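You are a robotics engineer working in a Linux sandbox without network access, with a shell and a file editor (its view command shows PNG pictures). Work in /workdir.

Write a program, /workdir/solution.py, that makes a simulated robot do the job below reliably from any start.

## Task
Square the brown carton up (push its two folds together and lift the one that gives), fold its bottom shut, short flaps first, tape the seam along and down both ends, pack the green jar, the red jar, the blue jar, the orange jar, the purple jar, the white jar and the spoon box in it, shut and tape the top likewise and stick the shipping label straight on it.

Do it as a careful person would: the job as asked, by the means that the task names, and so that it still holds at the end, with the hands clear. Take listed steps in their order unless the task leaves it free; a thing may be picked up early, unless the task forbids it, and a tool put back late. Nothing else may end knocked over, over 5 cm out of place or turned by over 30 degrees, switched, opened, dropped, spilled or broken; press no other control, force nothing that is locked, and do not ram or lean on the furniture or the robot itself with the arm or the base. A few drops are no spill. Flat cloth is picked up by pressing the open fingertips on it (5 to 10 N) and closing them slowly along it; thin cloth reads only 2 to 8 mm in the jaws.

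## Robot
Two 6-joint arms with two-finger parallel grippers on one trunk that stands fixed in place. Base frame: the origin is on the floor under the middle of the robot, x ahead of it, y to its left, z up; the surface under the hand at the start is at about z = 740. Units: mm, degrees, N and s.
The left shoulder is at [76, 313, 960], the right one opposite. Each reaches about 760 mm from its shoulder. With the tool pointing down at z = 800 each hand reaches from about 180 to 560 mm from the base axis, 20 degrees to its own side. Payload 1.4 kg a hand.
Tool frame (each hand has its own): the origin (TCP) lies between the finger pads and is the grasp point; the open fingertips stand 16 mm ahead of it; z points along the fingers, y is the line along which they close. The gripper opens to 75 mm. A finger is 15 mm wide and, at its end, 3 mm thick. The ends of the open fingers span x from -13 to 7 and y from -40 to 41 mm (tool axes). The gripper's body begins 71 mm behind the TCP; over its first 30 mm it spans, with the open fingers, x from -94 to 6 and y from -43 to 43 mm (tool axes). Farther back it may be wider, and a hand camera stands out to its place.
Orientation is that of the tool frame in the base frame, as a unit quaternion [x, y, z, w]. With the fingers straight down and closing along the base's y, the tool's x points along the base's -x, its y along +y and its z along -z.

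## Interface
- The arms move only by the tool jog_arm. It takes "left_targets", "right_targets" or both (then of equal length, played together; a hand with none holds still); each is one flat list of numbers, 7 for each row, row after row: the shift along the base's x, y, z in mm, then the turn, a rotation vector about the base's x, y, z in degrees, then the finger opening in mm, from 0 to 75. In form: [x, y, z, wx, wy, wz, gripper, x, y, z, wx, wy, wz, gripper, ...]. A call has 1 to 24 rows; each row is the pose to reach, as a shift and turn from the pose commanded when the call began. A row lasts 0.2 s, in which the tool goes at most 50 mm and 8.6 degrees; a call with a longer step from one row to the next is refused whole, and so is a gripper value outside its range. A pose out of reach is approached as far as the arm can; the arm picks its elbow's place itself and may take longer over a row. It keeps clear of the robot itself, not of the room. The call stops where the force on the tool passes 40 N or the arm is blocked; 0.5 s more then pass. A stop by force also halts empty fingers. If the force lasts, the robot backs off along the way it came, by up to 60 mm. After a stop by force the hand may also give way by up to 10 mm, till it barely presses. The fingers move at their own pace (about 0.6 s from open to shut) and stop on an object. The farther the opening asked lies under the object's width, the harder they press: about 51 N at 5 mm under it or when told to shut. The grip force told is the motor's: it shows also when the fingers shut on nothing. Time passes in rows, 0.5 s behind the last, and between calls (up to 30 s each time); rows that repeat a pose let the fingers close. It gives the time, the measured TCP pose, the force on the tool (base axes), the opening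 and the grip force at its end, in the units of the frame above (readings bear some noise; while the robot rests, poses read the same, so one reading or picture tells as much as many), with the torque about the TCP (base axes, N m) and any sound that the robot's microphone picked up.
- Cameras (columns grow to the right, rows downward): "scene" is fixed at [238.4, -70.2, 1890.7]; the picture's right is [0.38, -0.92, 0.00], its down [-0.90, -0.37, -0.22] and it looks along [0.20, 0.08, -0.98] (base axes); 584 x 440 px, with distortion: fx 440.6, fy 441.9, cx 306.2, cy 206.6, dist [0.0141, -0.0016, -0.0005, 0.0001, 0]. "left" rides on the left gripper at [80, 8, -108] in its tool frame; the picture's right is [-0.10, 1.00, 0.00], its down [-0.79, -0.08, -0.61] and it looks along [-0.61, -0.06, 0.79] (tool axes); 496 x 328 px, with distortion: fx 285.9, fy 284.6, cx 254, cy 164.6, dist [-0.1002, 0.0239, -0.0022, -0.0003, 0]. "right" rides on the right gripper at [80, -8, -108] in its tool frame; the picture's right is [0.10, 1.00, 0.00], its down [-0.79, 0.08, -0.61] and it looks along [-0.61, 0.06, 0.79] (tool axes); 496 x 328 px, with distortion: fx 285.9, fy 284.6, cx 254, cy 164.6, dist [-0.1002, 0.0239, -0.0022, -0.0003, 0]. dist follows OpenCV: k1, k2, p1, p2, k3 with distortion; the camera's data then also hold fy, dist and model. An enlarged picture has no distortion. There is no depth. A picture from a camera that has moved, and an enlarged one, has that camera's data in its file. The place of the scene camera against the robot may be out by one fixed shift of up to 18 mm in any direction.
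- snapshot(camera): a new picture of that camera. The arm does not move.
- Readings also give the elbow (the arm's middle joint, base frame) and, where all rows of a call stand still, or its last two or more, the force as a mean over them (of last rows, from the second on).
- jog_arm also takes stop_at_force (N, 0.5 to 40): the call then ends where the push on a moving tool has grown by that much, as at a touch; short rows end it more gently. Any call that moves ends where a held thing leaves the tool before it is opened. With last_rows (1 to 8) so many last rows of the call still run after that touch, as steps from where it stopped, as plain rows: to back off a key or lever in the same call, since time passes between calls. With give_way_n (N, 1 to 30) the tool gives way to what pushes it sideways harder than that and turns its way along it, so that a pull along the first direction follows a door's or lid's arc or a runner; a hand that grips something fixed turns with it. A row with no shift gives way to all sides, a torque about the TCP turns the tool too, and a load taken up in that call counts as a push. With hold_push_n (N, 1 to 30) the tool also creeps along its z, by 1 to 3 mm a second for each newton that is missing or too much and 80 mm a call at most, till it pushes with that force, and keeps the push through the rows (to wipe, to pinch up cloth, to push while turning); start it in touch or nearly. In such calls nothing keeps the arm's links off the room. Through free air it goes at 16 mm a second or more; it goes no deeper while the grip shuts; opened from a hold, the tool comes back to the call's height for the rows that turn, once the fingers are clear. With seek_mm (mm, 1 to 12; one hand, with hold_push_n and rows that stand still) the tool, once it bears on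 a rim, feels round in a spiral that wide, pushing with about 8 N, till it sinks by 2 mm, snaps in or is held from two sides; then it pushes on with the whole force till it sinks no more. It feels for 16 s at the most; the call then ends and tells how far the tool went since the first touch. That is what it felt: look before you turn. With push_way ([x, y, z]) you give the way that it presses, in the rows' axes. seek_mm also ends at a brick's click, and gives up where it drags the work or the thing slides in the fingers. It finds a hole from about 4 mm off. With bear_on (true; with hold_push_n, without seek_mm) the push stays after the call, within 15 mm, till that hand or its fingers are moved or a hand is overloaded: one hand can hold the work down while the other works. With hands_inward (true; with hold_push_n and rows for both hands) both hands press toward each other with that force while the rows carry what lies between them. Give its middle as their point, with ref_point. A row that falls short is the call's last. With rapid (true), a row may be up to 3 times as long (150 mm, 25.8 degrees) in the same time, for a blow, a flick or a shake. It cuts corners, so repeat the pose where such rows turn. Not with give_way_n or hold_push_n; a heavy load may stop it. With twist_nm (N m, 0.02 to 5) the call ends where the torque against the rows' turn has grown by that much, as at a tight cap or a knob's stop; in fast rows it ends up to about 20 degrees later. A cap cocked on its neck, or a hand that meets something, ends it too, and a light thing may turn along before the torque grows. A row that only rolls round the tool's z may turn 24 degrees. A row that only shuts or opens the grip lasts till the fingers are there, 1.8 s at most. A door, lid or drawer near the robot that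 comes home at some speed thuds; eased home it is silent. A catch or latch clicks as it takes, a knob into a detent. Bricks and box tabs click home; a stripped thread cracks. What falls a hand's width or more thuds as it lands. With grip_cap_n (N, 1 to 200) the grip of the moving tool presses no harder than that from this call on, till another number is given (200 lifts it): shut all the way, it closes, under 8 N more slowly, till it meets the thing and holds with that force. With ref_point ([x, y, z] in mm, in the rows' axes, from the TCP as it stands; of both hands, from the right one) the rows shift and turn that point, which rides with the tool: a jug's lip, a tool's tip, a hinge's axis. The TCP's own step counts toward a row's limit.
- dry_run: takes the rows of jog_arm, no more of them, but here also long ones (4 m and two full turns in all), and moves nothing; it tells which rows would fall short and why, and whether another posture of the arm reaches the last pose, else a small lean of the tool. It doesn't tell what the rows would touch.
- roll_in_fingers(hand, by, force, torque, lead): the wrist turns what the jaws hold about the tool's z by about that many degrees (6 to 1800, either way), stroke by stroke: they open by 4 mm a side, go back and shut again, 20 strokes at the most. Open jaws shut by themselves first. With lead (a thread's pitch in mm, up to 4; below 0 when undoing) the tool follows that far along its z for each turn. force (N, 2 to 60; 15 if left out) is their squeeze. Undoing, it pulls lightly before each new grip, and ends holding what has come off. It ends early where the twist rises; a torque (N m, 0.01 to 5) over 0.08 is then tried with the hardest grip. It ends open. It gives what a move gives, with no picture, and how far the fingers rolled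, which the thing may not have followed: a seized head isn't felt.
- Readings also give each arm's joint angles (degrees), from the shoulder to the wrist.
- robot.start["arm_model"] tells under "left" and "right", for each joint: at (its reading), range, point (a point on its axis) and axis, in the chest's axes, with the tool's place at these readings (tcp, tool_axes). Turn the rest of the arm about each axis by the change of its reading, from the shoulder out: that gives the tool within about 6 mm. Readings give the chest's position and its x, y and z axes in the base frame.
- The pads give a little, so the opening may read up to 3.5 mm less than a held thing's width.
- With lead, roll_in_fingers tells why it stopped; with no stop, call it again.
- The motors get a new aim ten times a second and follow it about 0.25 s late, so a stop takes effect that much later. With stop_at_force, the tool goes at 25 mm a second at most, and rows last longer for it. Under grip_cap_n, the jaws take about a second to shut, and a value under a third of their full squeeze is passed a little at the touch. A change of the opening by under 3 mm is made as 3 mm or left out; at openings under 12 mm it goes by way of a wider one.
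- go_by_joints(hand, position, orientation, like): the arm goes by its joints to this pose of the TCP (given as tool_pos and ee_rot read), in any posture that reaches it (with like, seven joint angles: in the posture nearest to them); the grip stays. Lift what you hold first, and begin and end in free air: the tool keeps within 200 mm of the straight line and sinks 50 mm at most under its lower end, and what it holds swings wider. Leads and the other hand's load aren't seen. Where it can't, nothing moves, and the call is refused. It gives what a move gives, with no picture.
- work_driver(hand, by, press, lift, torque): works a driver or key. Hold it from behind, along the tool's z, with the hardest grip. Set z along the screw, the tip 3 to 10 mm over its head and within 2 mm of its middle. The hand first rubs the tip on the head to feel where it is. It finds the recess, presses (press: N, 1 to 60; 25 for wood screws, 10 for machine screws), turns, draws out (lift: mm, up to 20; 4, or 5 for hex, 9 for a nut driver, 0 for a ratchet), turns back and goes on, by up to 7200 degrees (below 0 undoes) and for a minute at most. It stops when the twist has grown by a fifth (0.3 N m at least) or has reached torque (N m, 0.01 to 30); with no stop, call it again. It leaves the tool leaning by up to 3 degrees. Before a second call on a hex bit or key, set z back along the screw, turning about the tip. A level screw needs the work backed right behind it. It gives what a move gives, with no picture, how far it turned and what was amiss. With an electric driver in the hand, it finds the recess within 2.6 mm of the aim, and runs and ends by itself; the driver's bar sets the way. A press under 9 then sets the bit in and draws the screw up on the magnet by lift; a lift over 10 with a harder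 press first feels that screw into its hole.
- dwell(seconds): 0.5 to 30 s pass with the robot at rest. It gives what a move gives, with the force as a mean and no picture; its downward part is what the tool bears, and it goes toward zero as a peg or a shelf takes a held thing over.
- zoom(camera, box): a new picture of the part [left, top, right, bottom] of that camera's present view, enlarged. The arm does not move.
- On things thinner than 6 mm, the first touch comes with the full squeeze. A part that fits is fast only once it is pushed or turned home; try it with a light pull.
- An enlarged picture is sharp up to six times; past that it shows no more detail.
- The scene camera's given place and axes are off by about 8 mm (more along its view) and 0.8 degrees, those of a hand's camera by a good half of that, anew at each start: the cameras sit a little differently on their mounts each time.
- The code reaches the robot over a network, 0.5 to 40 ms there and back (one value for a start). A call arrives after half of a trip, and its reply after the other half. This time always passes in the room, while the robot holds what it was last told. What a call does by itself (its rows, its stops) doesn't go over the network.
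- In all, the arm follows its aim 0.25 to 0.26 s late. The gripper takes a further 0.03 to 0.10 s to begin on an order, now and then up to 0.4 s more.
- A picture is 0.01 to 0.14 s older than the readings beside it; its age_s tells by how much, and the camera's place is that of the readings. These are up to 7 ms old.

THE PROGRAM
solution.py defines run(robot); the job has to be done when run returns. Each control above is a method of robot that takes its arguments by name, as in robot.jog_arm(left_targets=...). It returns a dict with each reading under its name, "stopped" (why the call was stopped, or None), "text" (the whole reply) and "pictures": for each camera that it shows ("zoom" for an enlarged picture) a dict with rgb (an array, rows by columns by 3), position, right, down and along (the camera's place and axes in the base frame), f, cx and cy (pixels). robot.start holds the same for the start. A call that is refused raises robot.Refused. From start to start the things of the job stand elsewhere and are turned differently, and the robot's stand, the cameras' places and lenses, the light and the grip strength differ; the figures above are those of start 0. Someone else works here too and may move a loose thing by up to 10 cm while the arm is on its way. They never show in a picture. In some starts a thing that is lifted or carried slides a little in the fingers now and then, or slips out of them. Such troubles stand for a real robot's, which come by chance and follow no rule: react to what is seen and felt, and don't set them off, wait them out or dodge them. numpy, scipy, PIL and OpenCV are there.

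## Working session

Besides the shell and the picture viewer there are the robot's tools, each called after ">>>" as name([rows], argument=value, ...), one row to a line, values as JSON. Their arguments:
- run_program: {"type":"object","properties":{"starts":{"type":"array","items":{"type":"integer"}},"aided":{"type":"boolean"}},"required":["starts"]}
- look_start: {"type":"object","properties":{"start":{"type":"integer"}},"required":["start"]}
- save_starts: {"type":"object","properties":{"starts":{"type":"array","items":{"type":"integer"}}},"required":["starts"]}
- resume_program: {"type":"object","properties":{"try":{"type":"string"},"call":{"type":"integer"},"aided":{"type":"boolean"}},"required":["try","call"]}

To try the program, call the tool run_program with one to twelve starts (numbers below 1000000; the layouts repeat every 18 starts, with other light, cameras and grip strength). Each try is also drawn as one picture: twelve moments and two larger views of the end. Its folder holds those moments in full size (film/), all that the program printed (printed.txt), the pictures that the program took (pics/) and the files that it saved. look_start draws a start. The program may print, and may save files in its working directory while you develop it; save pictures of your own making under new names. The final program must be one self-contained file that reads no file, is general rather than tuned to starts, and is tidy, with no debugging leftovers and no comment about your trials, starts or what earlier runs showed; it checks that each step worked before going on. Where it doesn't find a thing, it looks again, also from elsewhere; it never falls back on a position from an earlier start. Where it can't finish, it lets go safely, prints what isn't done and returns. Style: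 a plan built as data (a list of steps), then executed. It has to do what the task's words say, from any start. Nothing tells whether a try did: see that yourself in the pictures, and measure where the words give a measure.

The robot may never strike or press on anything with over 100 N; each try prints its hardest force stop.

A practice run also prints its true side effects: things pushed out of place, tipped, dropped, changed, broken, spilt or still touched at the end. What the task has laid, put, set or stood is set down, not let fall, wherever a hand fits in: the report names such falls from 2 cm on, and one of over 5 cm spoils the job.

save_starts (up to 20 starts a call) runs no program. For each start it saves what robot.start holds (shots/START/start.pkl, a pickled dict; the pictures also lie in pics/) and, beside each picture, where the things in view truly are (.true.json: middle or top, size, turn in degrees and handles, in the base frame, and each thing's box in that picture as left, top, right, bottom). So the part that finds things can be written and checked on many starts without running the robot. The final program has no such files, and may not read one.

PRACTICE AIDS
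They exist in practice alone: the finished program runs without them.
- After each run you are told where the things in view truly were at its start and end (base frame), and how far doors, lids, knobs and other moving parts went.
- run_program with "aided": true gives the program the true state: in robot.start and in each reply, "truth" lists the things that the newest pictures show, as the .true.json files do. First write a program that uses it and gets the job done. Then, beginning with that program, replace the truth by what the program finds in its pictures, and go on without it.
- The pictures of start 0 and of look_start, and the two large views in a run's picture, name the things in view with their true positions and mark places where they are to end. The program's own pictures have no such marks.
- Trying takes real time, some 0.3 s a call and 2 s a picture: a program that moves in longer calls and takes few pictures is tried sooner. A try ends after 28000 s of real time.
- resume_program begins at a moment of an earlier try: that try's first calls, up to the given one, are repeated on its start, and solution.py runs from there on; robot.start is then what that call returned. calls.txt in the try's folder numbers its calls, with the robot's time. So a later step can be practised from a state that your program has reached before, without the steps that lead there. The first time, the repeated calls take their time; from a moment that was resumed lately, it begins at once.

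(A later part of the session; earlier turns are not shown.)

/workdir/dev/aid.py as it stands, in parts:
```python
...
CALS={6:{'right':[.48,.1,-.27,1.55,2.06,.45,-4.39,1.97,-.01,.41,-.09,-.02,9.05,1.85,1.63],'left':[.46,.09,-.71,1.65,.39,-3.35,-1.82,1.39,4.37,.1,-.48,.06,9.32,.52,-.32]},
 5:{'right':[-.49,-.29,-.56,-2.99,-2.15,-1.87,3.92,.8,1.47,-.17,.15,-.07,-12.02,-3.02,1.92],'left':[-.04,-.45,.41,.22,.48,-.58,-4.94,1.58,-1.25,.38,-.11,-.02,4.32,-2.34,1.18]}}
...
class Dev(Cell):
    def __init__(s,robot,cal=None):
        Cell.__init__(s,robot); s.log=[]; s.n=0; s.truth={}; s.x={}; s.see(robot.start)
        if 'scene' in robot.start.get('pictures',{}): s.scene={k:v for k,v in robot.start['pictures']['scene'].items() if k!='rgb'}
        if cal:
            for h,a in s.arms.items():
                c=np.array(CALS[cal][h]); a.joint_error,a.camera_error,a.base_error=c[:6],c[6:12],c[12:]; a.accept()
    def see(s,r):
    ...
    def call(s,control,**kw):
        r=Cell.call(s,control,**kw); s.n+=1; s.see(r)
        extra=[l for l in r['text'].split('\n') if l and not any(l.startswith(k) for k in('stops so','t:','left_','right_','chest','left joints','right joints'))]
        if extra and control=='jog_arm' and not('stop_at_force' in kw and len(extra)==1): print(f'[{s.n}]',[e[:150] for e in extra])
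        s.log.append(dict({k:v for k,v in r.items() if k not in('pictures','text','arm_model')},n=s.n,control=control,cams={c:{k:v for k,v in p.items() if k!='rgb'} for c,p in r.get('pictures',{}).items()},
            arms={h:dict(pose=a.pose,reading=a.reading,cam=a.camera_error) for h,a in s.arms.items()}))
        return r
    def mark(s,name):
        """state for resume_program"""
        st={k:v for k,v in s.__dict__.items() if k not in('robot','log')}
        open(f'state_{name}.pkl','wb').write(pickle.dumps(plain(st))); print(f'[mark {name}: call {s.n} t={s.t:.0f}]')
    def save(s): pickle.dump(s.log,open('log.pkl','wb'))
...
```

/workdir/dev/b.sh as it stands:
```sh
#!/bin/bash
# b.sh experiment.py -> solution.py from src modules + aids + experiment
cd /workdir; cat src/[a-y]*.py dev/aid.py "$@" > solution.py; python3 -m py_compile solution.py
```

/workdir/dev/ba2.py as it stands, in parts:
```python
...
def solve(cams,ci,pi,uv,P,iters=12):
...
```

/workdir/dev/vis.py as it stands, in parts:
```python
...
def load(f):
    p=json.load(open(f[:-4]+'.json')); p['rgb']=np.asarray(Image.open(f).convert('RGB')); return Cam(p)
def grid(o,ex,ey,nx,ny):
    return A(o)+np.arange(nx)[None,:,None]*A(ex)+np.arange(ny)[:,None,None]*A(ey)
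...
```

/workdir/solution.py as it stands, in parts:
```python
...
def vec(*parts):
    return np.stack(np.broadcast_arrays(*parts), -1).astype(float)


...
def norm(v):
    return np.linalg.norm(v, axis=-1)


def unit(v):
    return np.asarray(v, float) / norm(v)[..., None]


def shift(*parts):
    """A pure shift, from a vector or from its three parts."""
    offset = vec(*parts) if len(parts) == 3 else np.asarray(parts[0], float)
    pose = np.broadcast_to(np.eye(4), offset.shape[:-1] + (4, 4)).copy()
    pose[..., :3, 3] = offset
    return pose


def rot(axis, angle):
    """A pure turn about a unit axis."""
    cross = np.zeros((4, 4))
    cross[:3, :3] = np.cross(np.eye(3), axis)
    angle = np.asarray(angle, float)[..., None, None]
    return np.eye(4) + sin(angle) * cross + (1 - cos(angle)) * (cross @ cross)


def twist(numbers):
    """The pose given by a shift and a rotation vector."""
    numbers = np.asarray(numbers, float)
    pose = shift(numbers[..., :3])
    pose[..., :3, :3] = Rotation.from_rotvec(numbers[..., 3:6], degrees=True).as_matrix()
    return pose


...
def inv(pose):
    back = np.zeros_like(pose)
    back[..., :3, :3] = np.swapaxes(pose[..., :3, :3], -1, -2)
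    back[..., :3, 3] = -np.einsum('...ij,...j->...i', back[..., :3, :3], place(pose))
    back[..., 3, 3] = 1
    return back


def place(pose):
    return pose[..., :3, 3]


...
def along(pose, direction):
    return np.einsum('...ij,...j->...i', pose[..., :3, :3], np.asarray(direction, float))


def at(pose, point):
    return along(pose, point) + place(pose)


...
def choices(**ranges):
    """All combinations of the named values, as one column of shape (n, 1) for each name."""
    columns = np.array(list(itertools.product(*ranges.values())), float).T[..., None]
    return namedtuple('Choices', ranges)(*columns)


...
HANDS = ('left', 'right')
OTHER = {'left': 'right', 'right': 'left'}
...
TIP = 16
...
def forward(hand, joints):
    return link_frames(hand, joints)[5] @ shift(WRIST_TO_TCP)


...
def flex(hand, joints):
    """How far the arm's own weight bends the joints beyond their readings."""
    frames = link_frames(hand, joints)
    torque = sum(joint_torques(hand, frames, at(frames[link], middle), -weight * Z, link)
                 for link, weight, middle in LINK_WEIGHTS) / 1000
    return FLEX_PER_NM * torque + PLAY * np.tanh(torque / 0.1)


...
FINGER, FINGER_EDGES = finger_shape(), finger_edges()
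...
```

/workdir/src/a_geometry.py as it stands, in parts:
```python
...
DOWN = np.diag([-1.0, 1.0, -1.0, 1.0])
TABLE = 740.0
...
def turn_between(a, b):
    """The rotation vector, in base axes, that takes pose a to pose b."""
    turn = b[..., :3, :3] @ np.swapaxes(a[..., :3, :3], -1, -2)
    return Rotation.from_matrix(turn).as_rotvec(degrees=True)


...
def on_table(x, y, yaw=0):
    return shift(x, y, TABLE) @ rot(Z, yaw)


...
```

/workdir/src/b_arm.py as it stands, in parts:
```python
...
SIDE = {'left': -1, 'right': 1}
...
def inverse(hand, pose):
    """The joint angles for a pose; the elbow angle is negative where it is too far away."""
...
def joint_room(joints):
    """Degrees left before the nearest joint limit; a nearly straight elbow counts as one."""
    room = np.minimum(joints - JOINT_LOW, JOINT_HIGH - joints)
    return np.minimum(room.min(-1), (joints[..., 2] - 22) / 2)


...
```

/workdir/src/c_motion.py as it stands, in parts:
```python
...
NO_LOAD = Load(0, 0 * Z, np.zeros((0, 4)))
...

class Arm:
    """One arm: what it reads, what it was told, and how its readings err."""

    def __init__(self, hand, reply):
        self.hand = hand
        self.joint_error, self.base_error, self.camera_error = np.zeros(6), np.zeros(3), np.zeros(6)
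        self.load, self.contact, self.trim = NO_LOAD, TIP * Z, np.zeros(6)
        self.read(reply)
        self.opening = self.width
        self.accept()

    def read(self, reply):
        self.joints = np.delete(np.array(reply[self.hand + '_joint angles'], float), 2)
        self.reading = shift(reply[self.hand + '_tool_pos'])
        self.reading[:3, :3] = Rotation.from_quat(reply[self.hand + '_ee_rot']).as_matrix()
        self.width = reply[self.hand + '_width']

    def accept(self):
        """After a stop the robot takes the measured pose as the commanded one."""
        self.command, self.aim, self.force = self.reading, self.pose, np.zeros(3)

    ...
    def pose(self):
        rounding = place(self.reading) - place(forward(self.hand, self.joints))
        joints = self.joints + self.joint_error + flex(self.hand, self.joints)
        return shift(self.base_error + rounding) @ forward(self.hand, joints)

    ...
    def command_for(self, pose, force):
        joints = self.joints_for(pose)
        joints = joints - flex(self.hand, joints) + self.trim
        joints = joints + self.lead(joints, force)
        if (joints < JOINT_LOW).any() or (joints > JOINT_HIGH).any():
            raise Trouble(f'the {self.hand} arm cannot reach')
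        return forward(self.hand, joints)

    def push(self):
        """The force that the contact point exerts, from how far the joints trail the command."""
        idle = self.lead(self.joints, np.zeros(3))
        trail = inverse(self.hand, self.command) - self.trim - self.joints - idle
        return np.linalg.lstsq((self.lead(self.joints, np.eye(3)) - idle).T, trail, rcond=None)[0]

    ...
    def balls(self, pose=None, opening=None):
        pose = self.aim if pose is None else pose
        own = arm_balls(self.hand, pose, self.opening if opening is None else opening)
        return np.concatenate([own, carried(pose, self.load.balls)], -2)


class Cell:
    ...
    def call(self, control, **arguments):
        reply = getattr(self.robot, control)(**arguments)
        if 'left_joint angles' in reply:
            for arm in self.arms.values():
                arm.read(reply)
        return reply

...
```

View /workdir/pics/m.png

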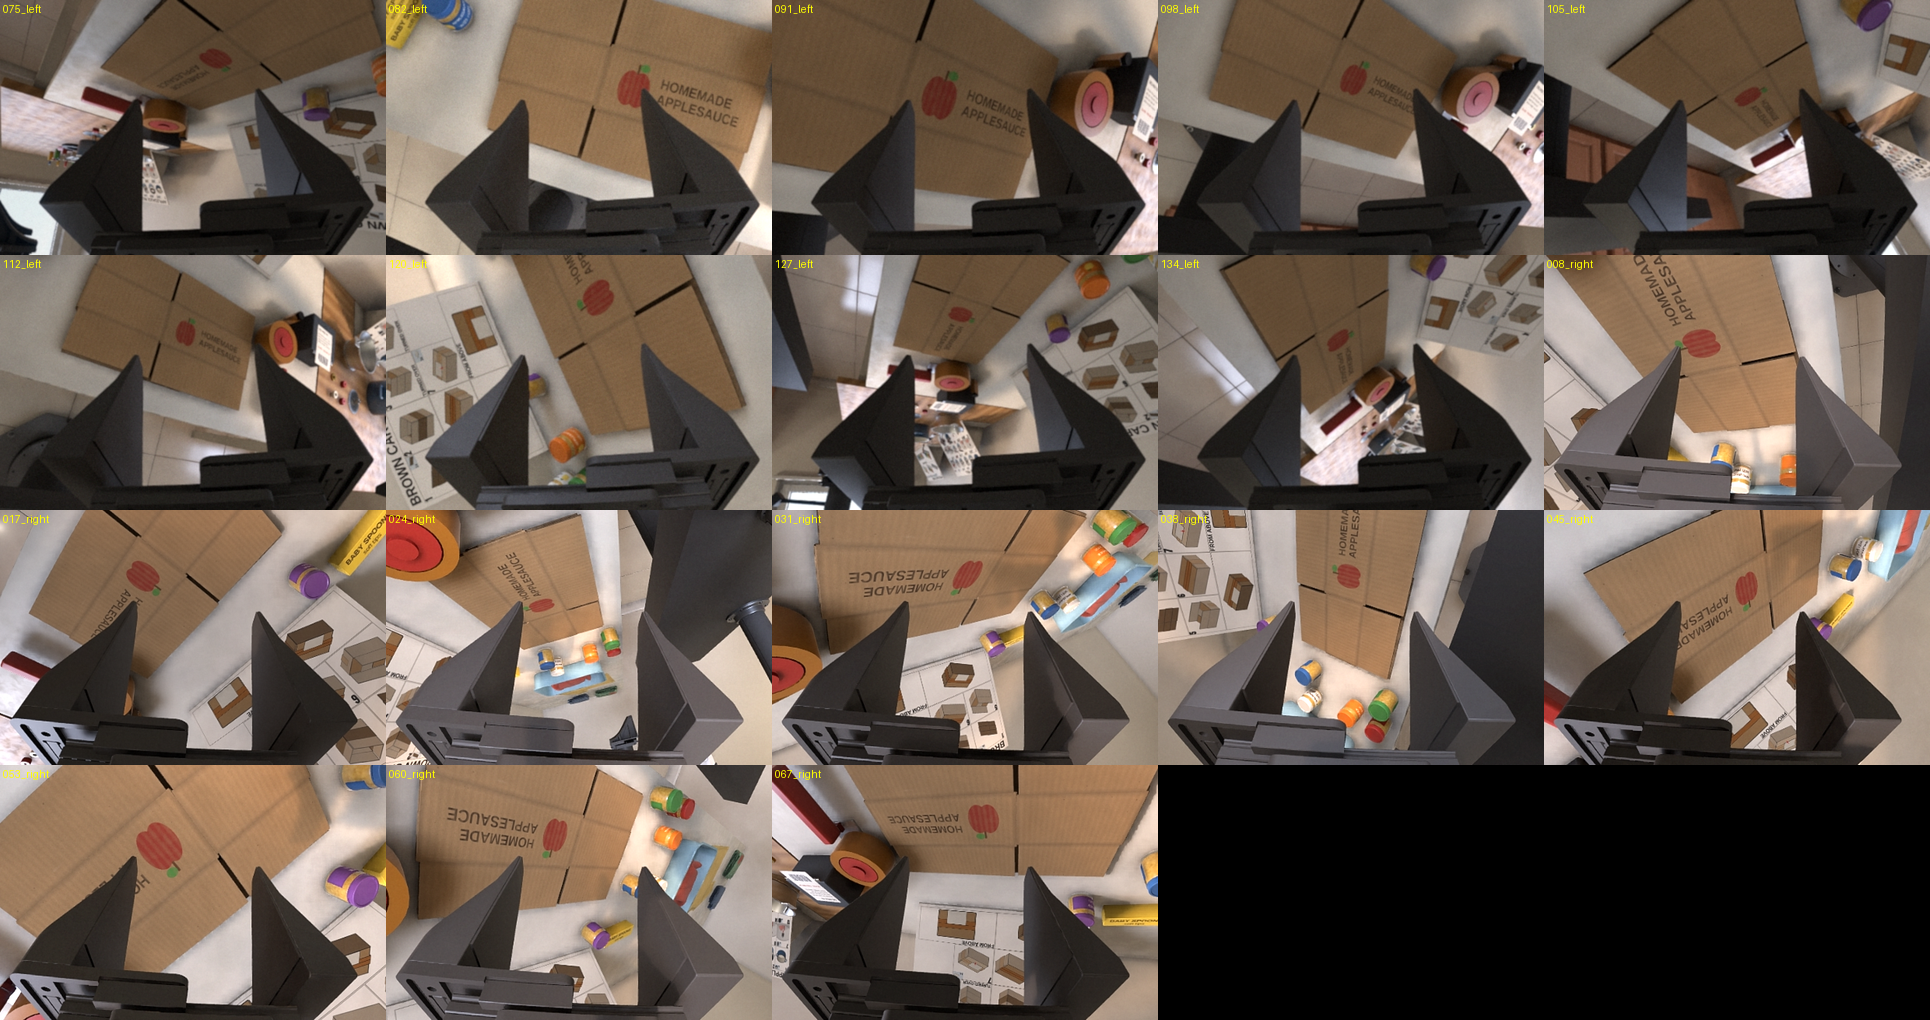

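```bash
cd /workdir; cat > src/e_sight.py <<'E'


# ---------------------------------------------------------------------------------------------
# Seeing with the hand cameras
# ---------------------------------------------------------------------------------------------

GRIPPER_PLATE = np.hstack(choices(x=(-94, 9), y=(-52, 52), z=(-58, -72)))


def camera_pose(picture):
    pose = shift(picture['position'])
    pose[:3, :3] = Rotation.from_matrix(np.transpose([picture[axis] for axis in ('right', 'down', 'along')])).as_matrix()
    return pose


class View:
    """One picture of a hand's camera, and where it was taken from."""

    def __init__(self, arm, picture, other_arm):
        self.hand, self.joints, self.other_arm = arm.hand, arm.joints, other_arm
        self.rgb, self.reading = np.asarray(picture['rgb']), camera_pose(picture)
        self.focus = vec(picture['f'], picture.get('fy', picture['f']))
        self.centre, self.distortion = vec(picture['cx'], picture['cy']), picture.get('dist', [0] * 5)
        self.pose = self.reading
        self.clear = self.beside_gripper(arm)
        self.pose = self.corrected(arm.errors)

    def corrected(self, errors):
        """The camera's true pose, given the errors of its arm."""
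        return (true_pose(self.hand, self.joints, errors) @ inv(forward(self.hand, self.joints))
                @ self.reading @ twist(errors[..., CAMERA]))

    def project(self, points):
        """The pixels (column, row) of points; those far out of sight land outside the picture."""
        local = (points - place(self.pose)) @ self.pose[:3, :3]
        depth = np.maximum(local[..., 2], 1)
        x, y = local[..., 0] / depth, local[..., 1] / depth
        k1, k2, p1, p2, k3 = self.distortion
        square = np.minimum(x * x + y * y, 2)
        gain = 1 + square * (k1 + square * (k2 + square * k3))
        pixels = vec(x * gain + 2 * p1 * x * y + p2 * (square + 2 * x * x),
                     y * gain + 2 * p2 * x * y + p1 * (square + 2 * y * y)) * self.focus + self.centre
        return np.where(local[..., 2:] > 1, np.clip(pixels, -999, 1999), -999)

    def sample(self, image, points):
        """The values of an image of this view at a grid (rows, columns, 3) of points; 0 out of sight."""
        return cv2.remap(image, self.project(points).astype('float32'), None, cv2.INTER_LINEAR)

    def beside_gripper(self, arm):
        """1 where the picture isn't hidden by the camera's own hand."""
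        hidden = np.zeros(self.rgb.shape[:2], 'uint8')
        finger = FINGER_EDGES * vec(1, 1.35, 1) + arm.width / 2 * Y
        for part in (finger, finger * vec(1, -1, 1), GRIPPER_PLATE):
            cv2.fillConvexPoly(hidden, cv2.convexHull(self.project(at(arm.reading, part)).astype('int32')), 1)
        hidden[[0, -1]] = hidden[:, [0, -1]] = 0
        return 1 - cv2.dilate(hidden, cv2.getStructuringElement(cv2.MORPH_ELLIPSE, (25, 25))).astype('float32')


def plane_grid(frame, half_x, half_y, step):
    """A grid of points on a frame's x-y plane, laid out as seen from above with x upward."""
    x, y = np.arange(half_x, -half_x - 1e-6, -step), np.arange(half_y, -half_y - 1e-6, -step)
    return at(frame, vec(x[:, None], y, 0))


def camera_ways(cell, hand, target, c):
    """Tool poses (n, 1, 4, 4) that show the target above the fingertips from the directions `c`."""
    cameras = (shift(target) @ rot(Z, c.azimuth) @ rot(Y, c.slope - 90) @ shift(0, 0, c.distance)
               @ rot(Z, 90 + c.roll) @ rot(X, 180 - 13))
    return cameras @ inv(cell.arms[hand].mount)


def take_view(cell, hand):
    cell.call('dwell', seconds=0.5)
    picture = cell.call('snapshot', camera=hand)['pictures'][hand]
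    return View(cell.arms[hand], picture, cell.arms[OTHER[hand]].balls())
E
cat > src/f_calibrate.py <<'E'


# ---------------------------------------------------------------------------------------------
# Finding the errors of both arms' readings, from many views of the carton and the board
# ---------------------------------------------------------------------------------------------

LIKELY_ERRORS = vec(0.7, 0.7, 0.7, 2.5, 2.5, 2.5, 4, 4, 4, 0.4, 0.4, 0.4, 10, 10, 2)
LIKELY_WOBBLE = vec(0.6, 0.6, 0.6, 0.12, 0.12, 0.12)


def plane_features(view, grid):
    """The SIFT features of a view that is rectified onto a plane: grid places, descriptions, rays."""
    image = view.sample(cv2.cvtColor(view.rgb, cv2.COLOR_RGB2GRAY), grid)
    mask = cv2.erode((view.sample(view.clear, grid) > 0.99).astype('uint8'), np.ones((9, 9)))
    sift = cv2.SIFT_create(500, contrastThreshold=0.01, enable_precise_upscale=True)
    marks, descriptions = sift.detectAndCompute(image, mask)
    spots = np.reshape([mark.pt for mark in marks], (-1, 2))
    points = grid[0, 0] + spots @ [grid[0, 1] - grid[0, 0], grid[1, 0] - grid[0, 0]]
    return spots, descriptions, unit(at(inv(view.pose), points))


def plane_tracks(views, grid):
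    """Points of a plane that show in several views: for each sighting its view, point and ray."""
    features = [plane_features(view, grid) for view in views]
    firsts = np.cumsum([0] + [len(spots) for spots, _, _ in features])
    links = [(0, 0)]
    for i, j in itertools.combinations(np.flatnonzero(np.diff(firsts) > 10), 2):
        pairs = np.array([(a.queryIdx, a.trainIdx) for a, b in cv2.BFMatcher().knnMatch(features[i][1], features[j][1], 2)
                          if a.distance < 0.8 * b.distance], int).reshape(-1, 2)
        pairs = pairs[norm(features[i][0][pairs[:, 0]] - features[j][0][pairs[:, 1]]) < 140]
        if len(pairs) >= 10:
            _, agree = cv2.findHomography(features[i][0][pairs[:, 0]], features[j][0][pairs[:, 1]], cv2.RANSAC, 1.3)
            if agree is not None and agree.sum() >= 10:
                links += list(pairs[agree.ravel() > 0] + firsts[[i, j]])
    graph = sparse.coo_matrix((np.ones(len(links)), np.transpose(links)), (firsts[-1] + 1,) * 2)
    point = sparse.csgraph.connected_components(graph, directed=False)[1][:-1]
    view = np.repeat(np.arange(len(views)), np.diff(firsts))
    _, twin, repeats = np.unique(point * len(views) + view, return_inverse=True, return_counts=True)
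    good = repeats[twin] == 1
    good &= np.bincount(point, good)[point] >= 3
    return view[good], point[good], np.vstack([rays for _, _, rays in features])[good]


def triangulate(cameras, view, point, rays, weights):
    """The points where the rays meet, and by how many pixels each ray misses its point."""
    rays, origins = along(cameras[view], rays), place(cameras)[view]
    across = (np.eye(3) - rays[:, :, None] * rays[:, None]) * weights[:, None, None]
    sums = sparse.csr_matrix((np.ones(len(point)), (point, np.arange(len(point)))))
    points = np.linalg.solve((sums @ across.reshape(-1, 9)).reshape(-1, 3, 3) + 1e-9 * np.eye(3),
                             (sums @ np.einsum('nij,nj->ni', across, origins))[..., None])[..., 0]
    return points, 286 * np.cross(rays, unit(points[point] - origins))


def adjust(views, view, point, rays):
    """The errors of both arms that bring the rays together, and the points where they meet."""
    hands = [HANDS.index(one.hand) for one in views]
    likely = np.r_[np.tile(LIKELY_ERRORS, 2), np.tile(LIKELY_WOBBLE, len(views))]

    def cameras(numbers):
        errors, wobbles = np.split(numbers * likely, [30])
        return np.array([one.corrected(errors.reshape(2, -1)[hand]) for one, hand in zip(views, hands)]) @ twist(wobbles.reshape(-1, 6))

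    numbers, weights = np.zeros(len(likely)), np.ones(len(view))
    for scale in (30, 15, 8, 4, 2, 1, 0.6, 0.6):
        for _ in range(3):
            points, misses = triangulate(cameras(numbers), view, point, rays, weights)
            weights = 1 / (1 + (norm(misses) / scale) ** 2)
        ...
E
python3 - <<'E'
import re
p='/workdir/src/c_motion.py'; s=open(p).read()
old=s[s.index("class Arm:"):s.index("    def read(self")]
new='''JOINTS, CAMERA, FOOT = slice(0, 6), slice(6, 12), slice(12, 15)


def true_pose(hand, joints, errors):
    """Where the tool is at these readings, given the errors of the joints, the camera and the arm's foot."""
    return shift(errors[..., FOOT]) @ forward(hand, joints + errors[..., JOINTS] + flex(hand, joints))


class Arm:
    """One arm: what it reads, what it was told, and how its readings err."""

    def __init__(self, hand, reply):
        self.hand, self.errors, self.load, self.contact = hand, np.zeros(15), NO_LOAD, TIP * Z
        self.read(reply)
        self.opening, self.mount = self.width, inv(self.reading) @ camera_pose(reply['pictures'][hand])
        self.accept()

'''
s=s.replace(old,new)
s=s.replace("""        joints = self.joints + self.joint_error + flex(self.hand, self.joints)
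        return shift(self.base_error + rounding) @ forward(self.hand, joints)""","""        return shift(rounding) @ true_pose(self.hand, self.joints, self.errors)""")
s=s.replace("self.base_error","self.errors[FOOT]").replace("self.joint_error","self.errors[JOINTS]").replace(" + self.trim","").replace(" - self.trim","")
open(p,'w').write(s)
p='/workdir/dev/aid.py'; s=open(p).read()
s=s.replace("c=np.array(CALS[cal][h]); a.joint_error,a.camera_error,a.base_error=c[:6],c[6:12],c[12:]; a.accept()","a.errors=np.array(CALS[cal][h]); a.accept()").replace("cam=a.camera_error","errors=a.errors")
open(p,'w').write(s)
E
echo 'def run(robot): pass' > dev/x0.py; mv src/f_calibrate.py dev/f_draft.py; dev/b.sh dev/x0.py; cat > dev/old.py <<'E'
"""views from the old calibration runs"""
import sys,pickle,glob,json,time; sys.path.insert(0,'/workdir')
from solution import *
from PIL import Image
def show(a,name='m'): Image.fromarray(np.clip(a,0,255).astype('uint8')).save(f'/workdir/pics/{name}.png')
def tile(ims,cols):
    ims=list(ims); ims+=[ims[0]*0]*(-len(ims)%cols); return np.vstack([np.hstack(ims[i:i+cols]) for i in range(0,len(ims),cols)])
def old_views(R):
    L=pickle.load(open(R+'/log.pkl','rb')); E=[e for e in L if e['kind']=='snapshot']; F=sorted(glob.glob(R+'/pics/*_right.png')+glob.glob(R+'/pics/*_left.png'))[2:]; V=[]
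    for e,f in zip(E,F):
        h=list(e['cams'])[0]; p=json.load(open(f[:-4]+'.json')); p['rgb']=np.asarray(Image.open(f).convert('RGB'))
        V.append(View(Arm(h,dict(e,pictures={h:p})),p,np.zeros((0,4))))
    return V
if __name__=='__main__':
    ims=[]
    for s in (0,3,7,12):
        st=pickle.load(open(f'/workdir/shots/{s}/start.pkl','rb'))
        for h in HANDS:
            v=View(Arm(h,st),st['pictures'][h],None); ims.append(v.rgb*(.6+.4*v.clear[...,None])+(1-v.clear[...,None])*vec(70,0,0)); 
        print(Arm('left',st).mount.round(3)[:3].tolist())
    show(tile(ims,4))
E
python3 dev/old.py
```

```text
[[-0.098, -0.786, -0.61, 79.705], [0.995, -0.077, -0.06, 7.367], [0.001, -0.613, 0.79, -108.861]]
[[-0.099, -0.787, -0.609, 80.088], [0.995, -0.078, -0.06, 8.523], [-0.0, -0.612, 0.791, -108.48]]
[[-0.097, -0.787, -0.609, 79.65], [0.995, -0.077, -0.059, 8.506], [-0.001, -0.612, 0.791, -108.575]]
[[-0.098, -0.787, -0.609, 80.016], [0.995, -0.08, -0.058, 7.905], [-0.003, -0.612, 0.791, -108.733]]
```

View /workdir/pics/m.png

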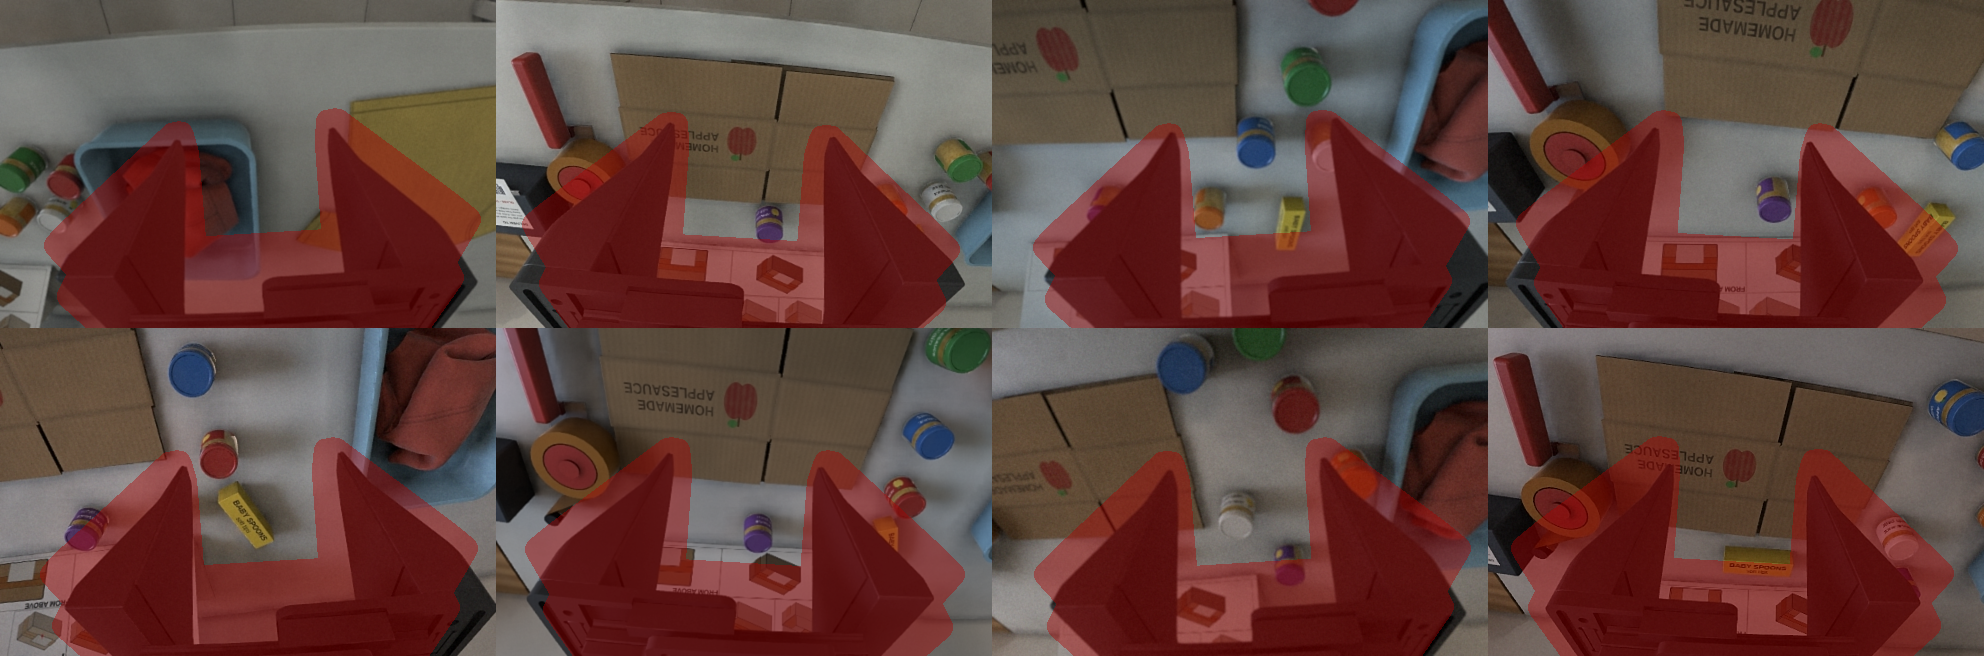

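```bash
cd /workdir; sed -i 's/^GRIPPER_PLATE = .*/GRIPPER_PLATE = np.hstack(choices(x=(-94, 7), y=(-70, 70), z=(-67, -80)))/' src/e_sight.py; python3 - <<'E'
s=open('/workdir/dev/f_draft.py').read()
s=s[:s.index('def triangulate(')]+'''def blocks(values, columns):
    """A sparse matrix with one of these blocks in each row of blocks."""
    return sparse.bsr_matrix((values, columns, np.arange(len(values) + 1)))


def adjust(views, view, point, rays, points):
    """Bundle adjustment: the arms' errors that bring the rays together, and where the rays meet."""
    likely = np.r_[np.tile(LIKELY_ERRORS, 2), np.tile(LIKELY_WOBBLE, len(views))]
    numbers, nudges = np.zeros(len(likely)), np.vstack([0 * likely, 0.01 * np.eye(len(likely))])
    for tolerance in np.maximum(0.5, 40 * 0.6 ** np.arange(13)):
        left, right, *wobbles = np.split((numbers + nudges) * likely, np.r_[15, 30:len(likely):6], 1)
        cameras, *nudged = np.stack([one.corrected(left if one.hand == 'left' else right) @ twist(wobble)
                                     for one, wobble in zip(views, wobbles)], 1)
        effects = np.array([np.c_[place(poses - cameras), np.radians(turn_between(cameras, poses))].ravel()
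                            for poses in nudged]).T / 0.01
        ways, lines = along(cameras[view], rays), points[point] - place(cameras)[view]
        misses = unit(lines) - ways
        weights = 286 / 0.4 / np.hypot(1, 286 * norm(misses) / tolerance)[:, None, None]
        by_shift = (np.eye(3) - ways[:, :, None] * ways[:, None]) / norm(lines)[:, None, None]
        by_camera = blocks(weights * np.concatenate([-by_shift, np.cross(np.eye(3), ways[:, None])], 2), view)
        by_point, errors = blocks(weights * by_shift, point), (weights[:, 0] * misses).ravel()
        spread = blocks(np.linalg.inv((by_point.T @ by_point).data + 1e-6 * np.eye(3)), np.arange(len(points)))
        link, seen = by_camera.T @ by_point, effects[:by_camera.shape[1]]
        curvature = (by_camera.T @ by_camera - link @ spread @ link.T).toarray()
        slope = by_camera.T @ errors - link @ (spread @ (by_point.T @ errors))
        step = -np.linalg.solve(seen.T @ curvature @ seen + np.eye(len(likely)), seen.T @ slope + numbers)
        numbers = numbers + step
        points = points - (spread @ (by_point.T @ errors + link.T @ (seen @ step))).reshape(-1, 3)
    return (numbers * likely)[:30].reshape(2, -1), points, 286 * norm(misses), (numbers * likely)[30:].reshape(-1, 6)
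'''
s=s.replace("return spots, descriptions, unit(at(inv(view.pose), points))","return spots, descriptions, points")
s=s.replace('''for each sighting its view, point and ray."""''','''for each sighting its view, its point's number and place."""''').replace("np.vstack([rays for _, _, rays in features])[good]","np.vstack([points for _, _, points in features])[good]").replace("grid places, descriptions, rays","pixels, descriptions and places")
s+='''

def match_up(views, grids):
    """The sightings (view, point, ray) of points on several planes; the points' rough places and planes."""
    tracks = [plane_tracks(views, grid) for grid in grids]
    view, point, places = (np.concatenate(parts) for parts in zip(*tracks))
    plane = np.repeat(np.arange(len(grids)), [len(track[0]) for track in tracks])
    _, first, point = np.unique(point * len(grids) + plane, return_index=True, return_inverse=True)
    rays = unit(at(inv(np.array([one.pose for one in views]))[view], places))
    return view, point, rays, places[first], plane[first]
'''
open('/workdir/src/f_calibrate.py','w').write(s)
E
dev/b.sh dev/x0.py; cat > dev/t34.py <<'E'
from old import *
def test_poses(h):
    c=choices(x=(300,400,480),y=(-120,0,120) if h=='right' else (0,120,240),lean=(0,30),spin=(-50,0,50))
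    P=(shift(c.x,c.y,770)@rot(X,SIDE[h]*c.lean)@rot(Z,c.spin)@DOWN)[:,0]; J=inverse(h,P); return J[joint_room(J)>5]
def compare(E,ref):
    A,B=[np.vstack([at(true_pose(h,test_poses(h),e[i]),TIP*Z) for i,h in enumerate(HANDS)]) for e in (E,ref)]
    s=least_squares(lambda x:(at(on_table(*x)@shift(0,0,-TABLE),A)-B).ravel(),np.zeros(3)); r=s.fun.reshape(-1,3); n=len(test_poses('left'))
    return f'rms{np.sqrt((r**2).mean(0))} max{np.abs(r).max(0)} L{r[:n].mean(0)} R{r[n:].mean(0)}'
def run1(V,C):
    t0=time.time()
    flat=shift(*C,752.5); board=flat@shift(265,0,-12)@rot(Y,-57)@shift(150,0,0)
    view,point,rays,pts,pl=match_up(V,[plane_grid(flat,150,220,.8),plane_grid(board,200,300,.8)]); t1=time.time()
    E,pts,miss,wob=adjust(V,view,point,rays,pts)
    on=(pl==0)&(abs(pts[:,0]-C[0])<100)&(abs(pts[:,1]-C[1]+75)<90); dz=752.5-np.median(pts[on,2]); E[:,14]+=dz
    return E,f'n={len(V)} pts{np.bincount(pl)} obs {len(view)} miss {np.median(miss):.2f} dz {dz:.1f} wob{wob.std(0)*[1,1,1,10,10,10]} t {t1-t0:.0f}+{time.time()-t1:.0f}'
if __name__=='__main__':
  for s,C in((5,(473,-120)),(6,(373,-70))):
    V=old_views(f'/workdir/runs/005_start{s}'); ref=np.array([CALS[s][h] for h in HANDS])
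    E,o=run1(V,C); print(o); print(E); print('   vs old',compare(E,ref))
    for k in (2,3):
        for j in range(k):
            e,o=run1(V[j::k],C); print(o); print('     ',compare(e,E))
E
cd dev; python3 t34.py
```

```text
n=52 pts[598 392] obs 8723 miss 0.21 dz 3.0 wob[0.4 0.4 0.5 0.9 0.9 1. ] t 27+2
[[-0.4 -0.4  0.7 -0.1  0.4 -0.4  1.5  4.7  3.4 -0.1 -0.3 -0.2  6.8  1.5  2.4]
 [-0.1 -0.  -0.5 -3.1 -2.2 -1.9  1.4 -3.6  1.   0.1  0.2  0.1 -6.8 -1.5  3.5]]
   vs old rms[0.6 1.1 0.4] max[1.2 1.6 1. ] L[ 0.5  0.9 -0.1] R[-0.6 -1.1 -0.3]
n=26 pts[418 173] obs 3737 miss 0.18 dz 5.2 wob[0.3 0.3 0.4 0.9 0.8 0.9] t 10+1
      rms[0.3 0.3 1.5] max[0.6 0.8 2.6] L[-0.2  0.2  2.1] R[ 0.3 -0.2 -0.1]
n=26 pts[413 135] obs 3372 miss 0.19 dz 2.2 wob[0.3 0.3 0.4 0.7 0.7 0.7] t 9+1
      rms[0.2 0.4 0.4] max[0.5 0.8 0.8] L[-0.  -0.4 -0.4] R[ 0.   0.4 -0.3]
n=18 pts[300 148] obs 2250 miss 0.15 dz 4.9 wob[0.3 0.3 0.3 0.6 0.8 0.8] t 6+1
      rms[0.3 0.8 1.7] max[0.6 1.6 3.3] L[0.1 0.6 1.1] R[-0.1 -0.8 -2.1]
n=17 pts[274  61] obs 1750 miss 0.17 dz 1.1 wob[0.3 0.3 0.3 0.7 0.8 0.8] t 6+1
      rms[0.5 0.7 0.9] max[1.4 1.4 1.5] L[ 0.4 -0.5 -1.3] R[-0.4  0.6 -0. ]
n=17 pts[299  52] obs 1791 miss 0.17 dz 4.1 wob[0.2 0.2 0.2 0.5 0.5 0.6] t 5+1
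      rms[0.4 0.2 1.4] max[1.1 0.9 1.8] L[-0.1  0.1  1.5] R[ 0.2 -0.1  1.1]
n=52 pts[735 138] obs 8595 miss 0.20 dz 0.2 wob[0.4 0.3 0.5 0.7 0.8 1.4] t 25+3
[[ 0.4 -0.2  0.2  1.2  0.4 -3.4  1.1 -0.8  6.8 -0.5 -0.1  0.   0.4 -3.  -0.2]
 [ 0.4 -0.3  0.5  1.2  2.   0.5  1.6  3.9  5.9 -0.1 -0.3 -0.2 -0.4  3.   0.7]]
   vs old rms[0.9 1.1 1. ] max[2.2 2.6 1.3] L[-0.4 -0.8 -1. ] R[ 0.5  0.9 -1. ]
n=26 pts[543  35] obs 3944 miss 0.18 dz -2.7 wob[0.3 0.2 0.4 0.6 0.6 0.9] t 8+1
      rms[0.4 0.7 1.2] max[1.2 1.7 2.1] L[ 0.2  0.2 -0.1] R[-0.2 -0.3 -1.7]
n=26 pts[445  36] obs 3338 miss 0.16 dz 1.3 wob[0.3 0.3 0.3 0.6 0.8 1.2] t 10+1
      rms[0.3 0.5 0.7] max[0.4 1.  1.3] L[-0.2 -0.4 -0.7] R[ 0.2  0.5 -0.5]
n=18 pts[343  32] obs 1955 miss 0.16 dz 1.5 wob[0.3 0.3 0.2 0.7 0.7 1.1] t 6+1
      rms[0.3 0.2 0.5] max[0.7 0.6 0.9] L[-0.2  0.1  0.4] R[ 0.2 -0.1  0.6]
n=17 pts[368] obs 2176 miss 0.16 dz -0.1 wob[0.3 0.2 0.2 0.5 0.6 0.9] t 5+1
      rms[0.8 0.7 0.6] max[2.  1.7 1. ] L[-0.6  0.5 -0.7] R[ 0.7 -0.6 -0.5]
n=17 pts[399  22] obs 2220 miss 0.14 dz 0.4 wob[0.2 0.2 0.3 0.5 0.6 1.2] t 5+1
      rms[0.3 0.3 1.3] max[0.8 0.7 2.4] L[0.2 0.2 0.5] R[-0.2 -0.2 -1.8]
```

```bash
cd /workdir; ls; ls src dev; wc -l src/*.py
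```

```text
__pycache__
dev
pics
runs
shots
solution.py
src
start0
dev:
aid.py
b.sh
ba.py
ba2.py
build.sh
cal.py
e1.py
e2.py
e3.py
e4.py
e5.py
e6.py
e7.py
f1.py
f2.py
f3.py
f4.py
f_draft.py
fake.py
fit1.py
fit2.py
last.sh
lay.py
lib.py
mont.py
old.py
pat.py
plot.py
rl.py
t1.py
t10.py
t11.py
t12.py
t13.py
t14.py
t15.py
t2.py
t20.py
t21.py
t22.py
t23.py
t24.py
t25.py
t26.py
t27.py
t28.py
t3.py
t30.py
t31.py
t32.py
t33.py
t34.py
t4.py
t5.py
t6.py
t7.py
t8.py
t9.py
vis.py
x0.py
x1.py
x10.py
x11.py
x12.py
x13.py
x14.py
x2.py
x3.py
x4.py
x5.py
x6.py
x7.py
x8.py
x9.py

src:
a_geometry.py
b_arm.py
c_motion.py
d_carton.py
e_sight.py
f_calibrate.py
m_fold.py
n_tape.py
o_pack.py
p_label.py
  178 src/a_geometry.py
  124 src/b_arm.py
  324 src/c_motion.py
   62 src/d_carton.py
   75 src/e_sight.py
   82 src/f_calibrate.py
  305 src/m_fold.py
  175 src/n_tape.py
  158 src/o_pack.py
   83 src/p_label.py
 1566 total
```

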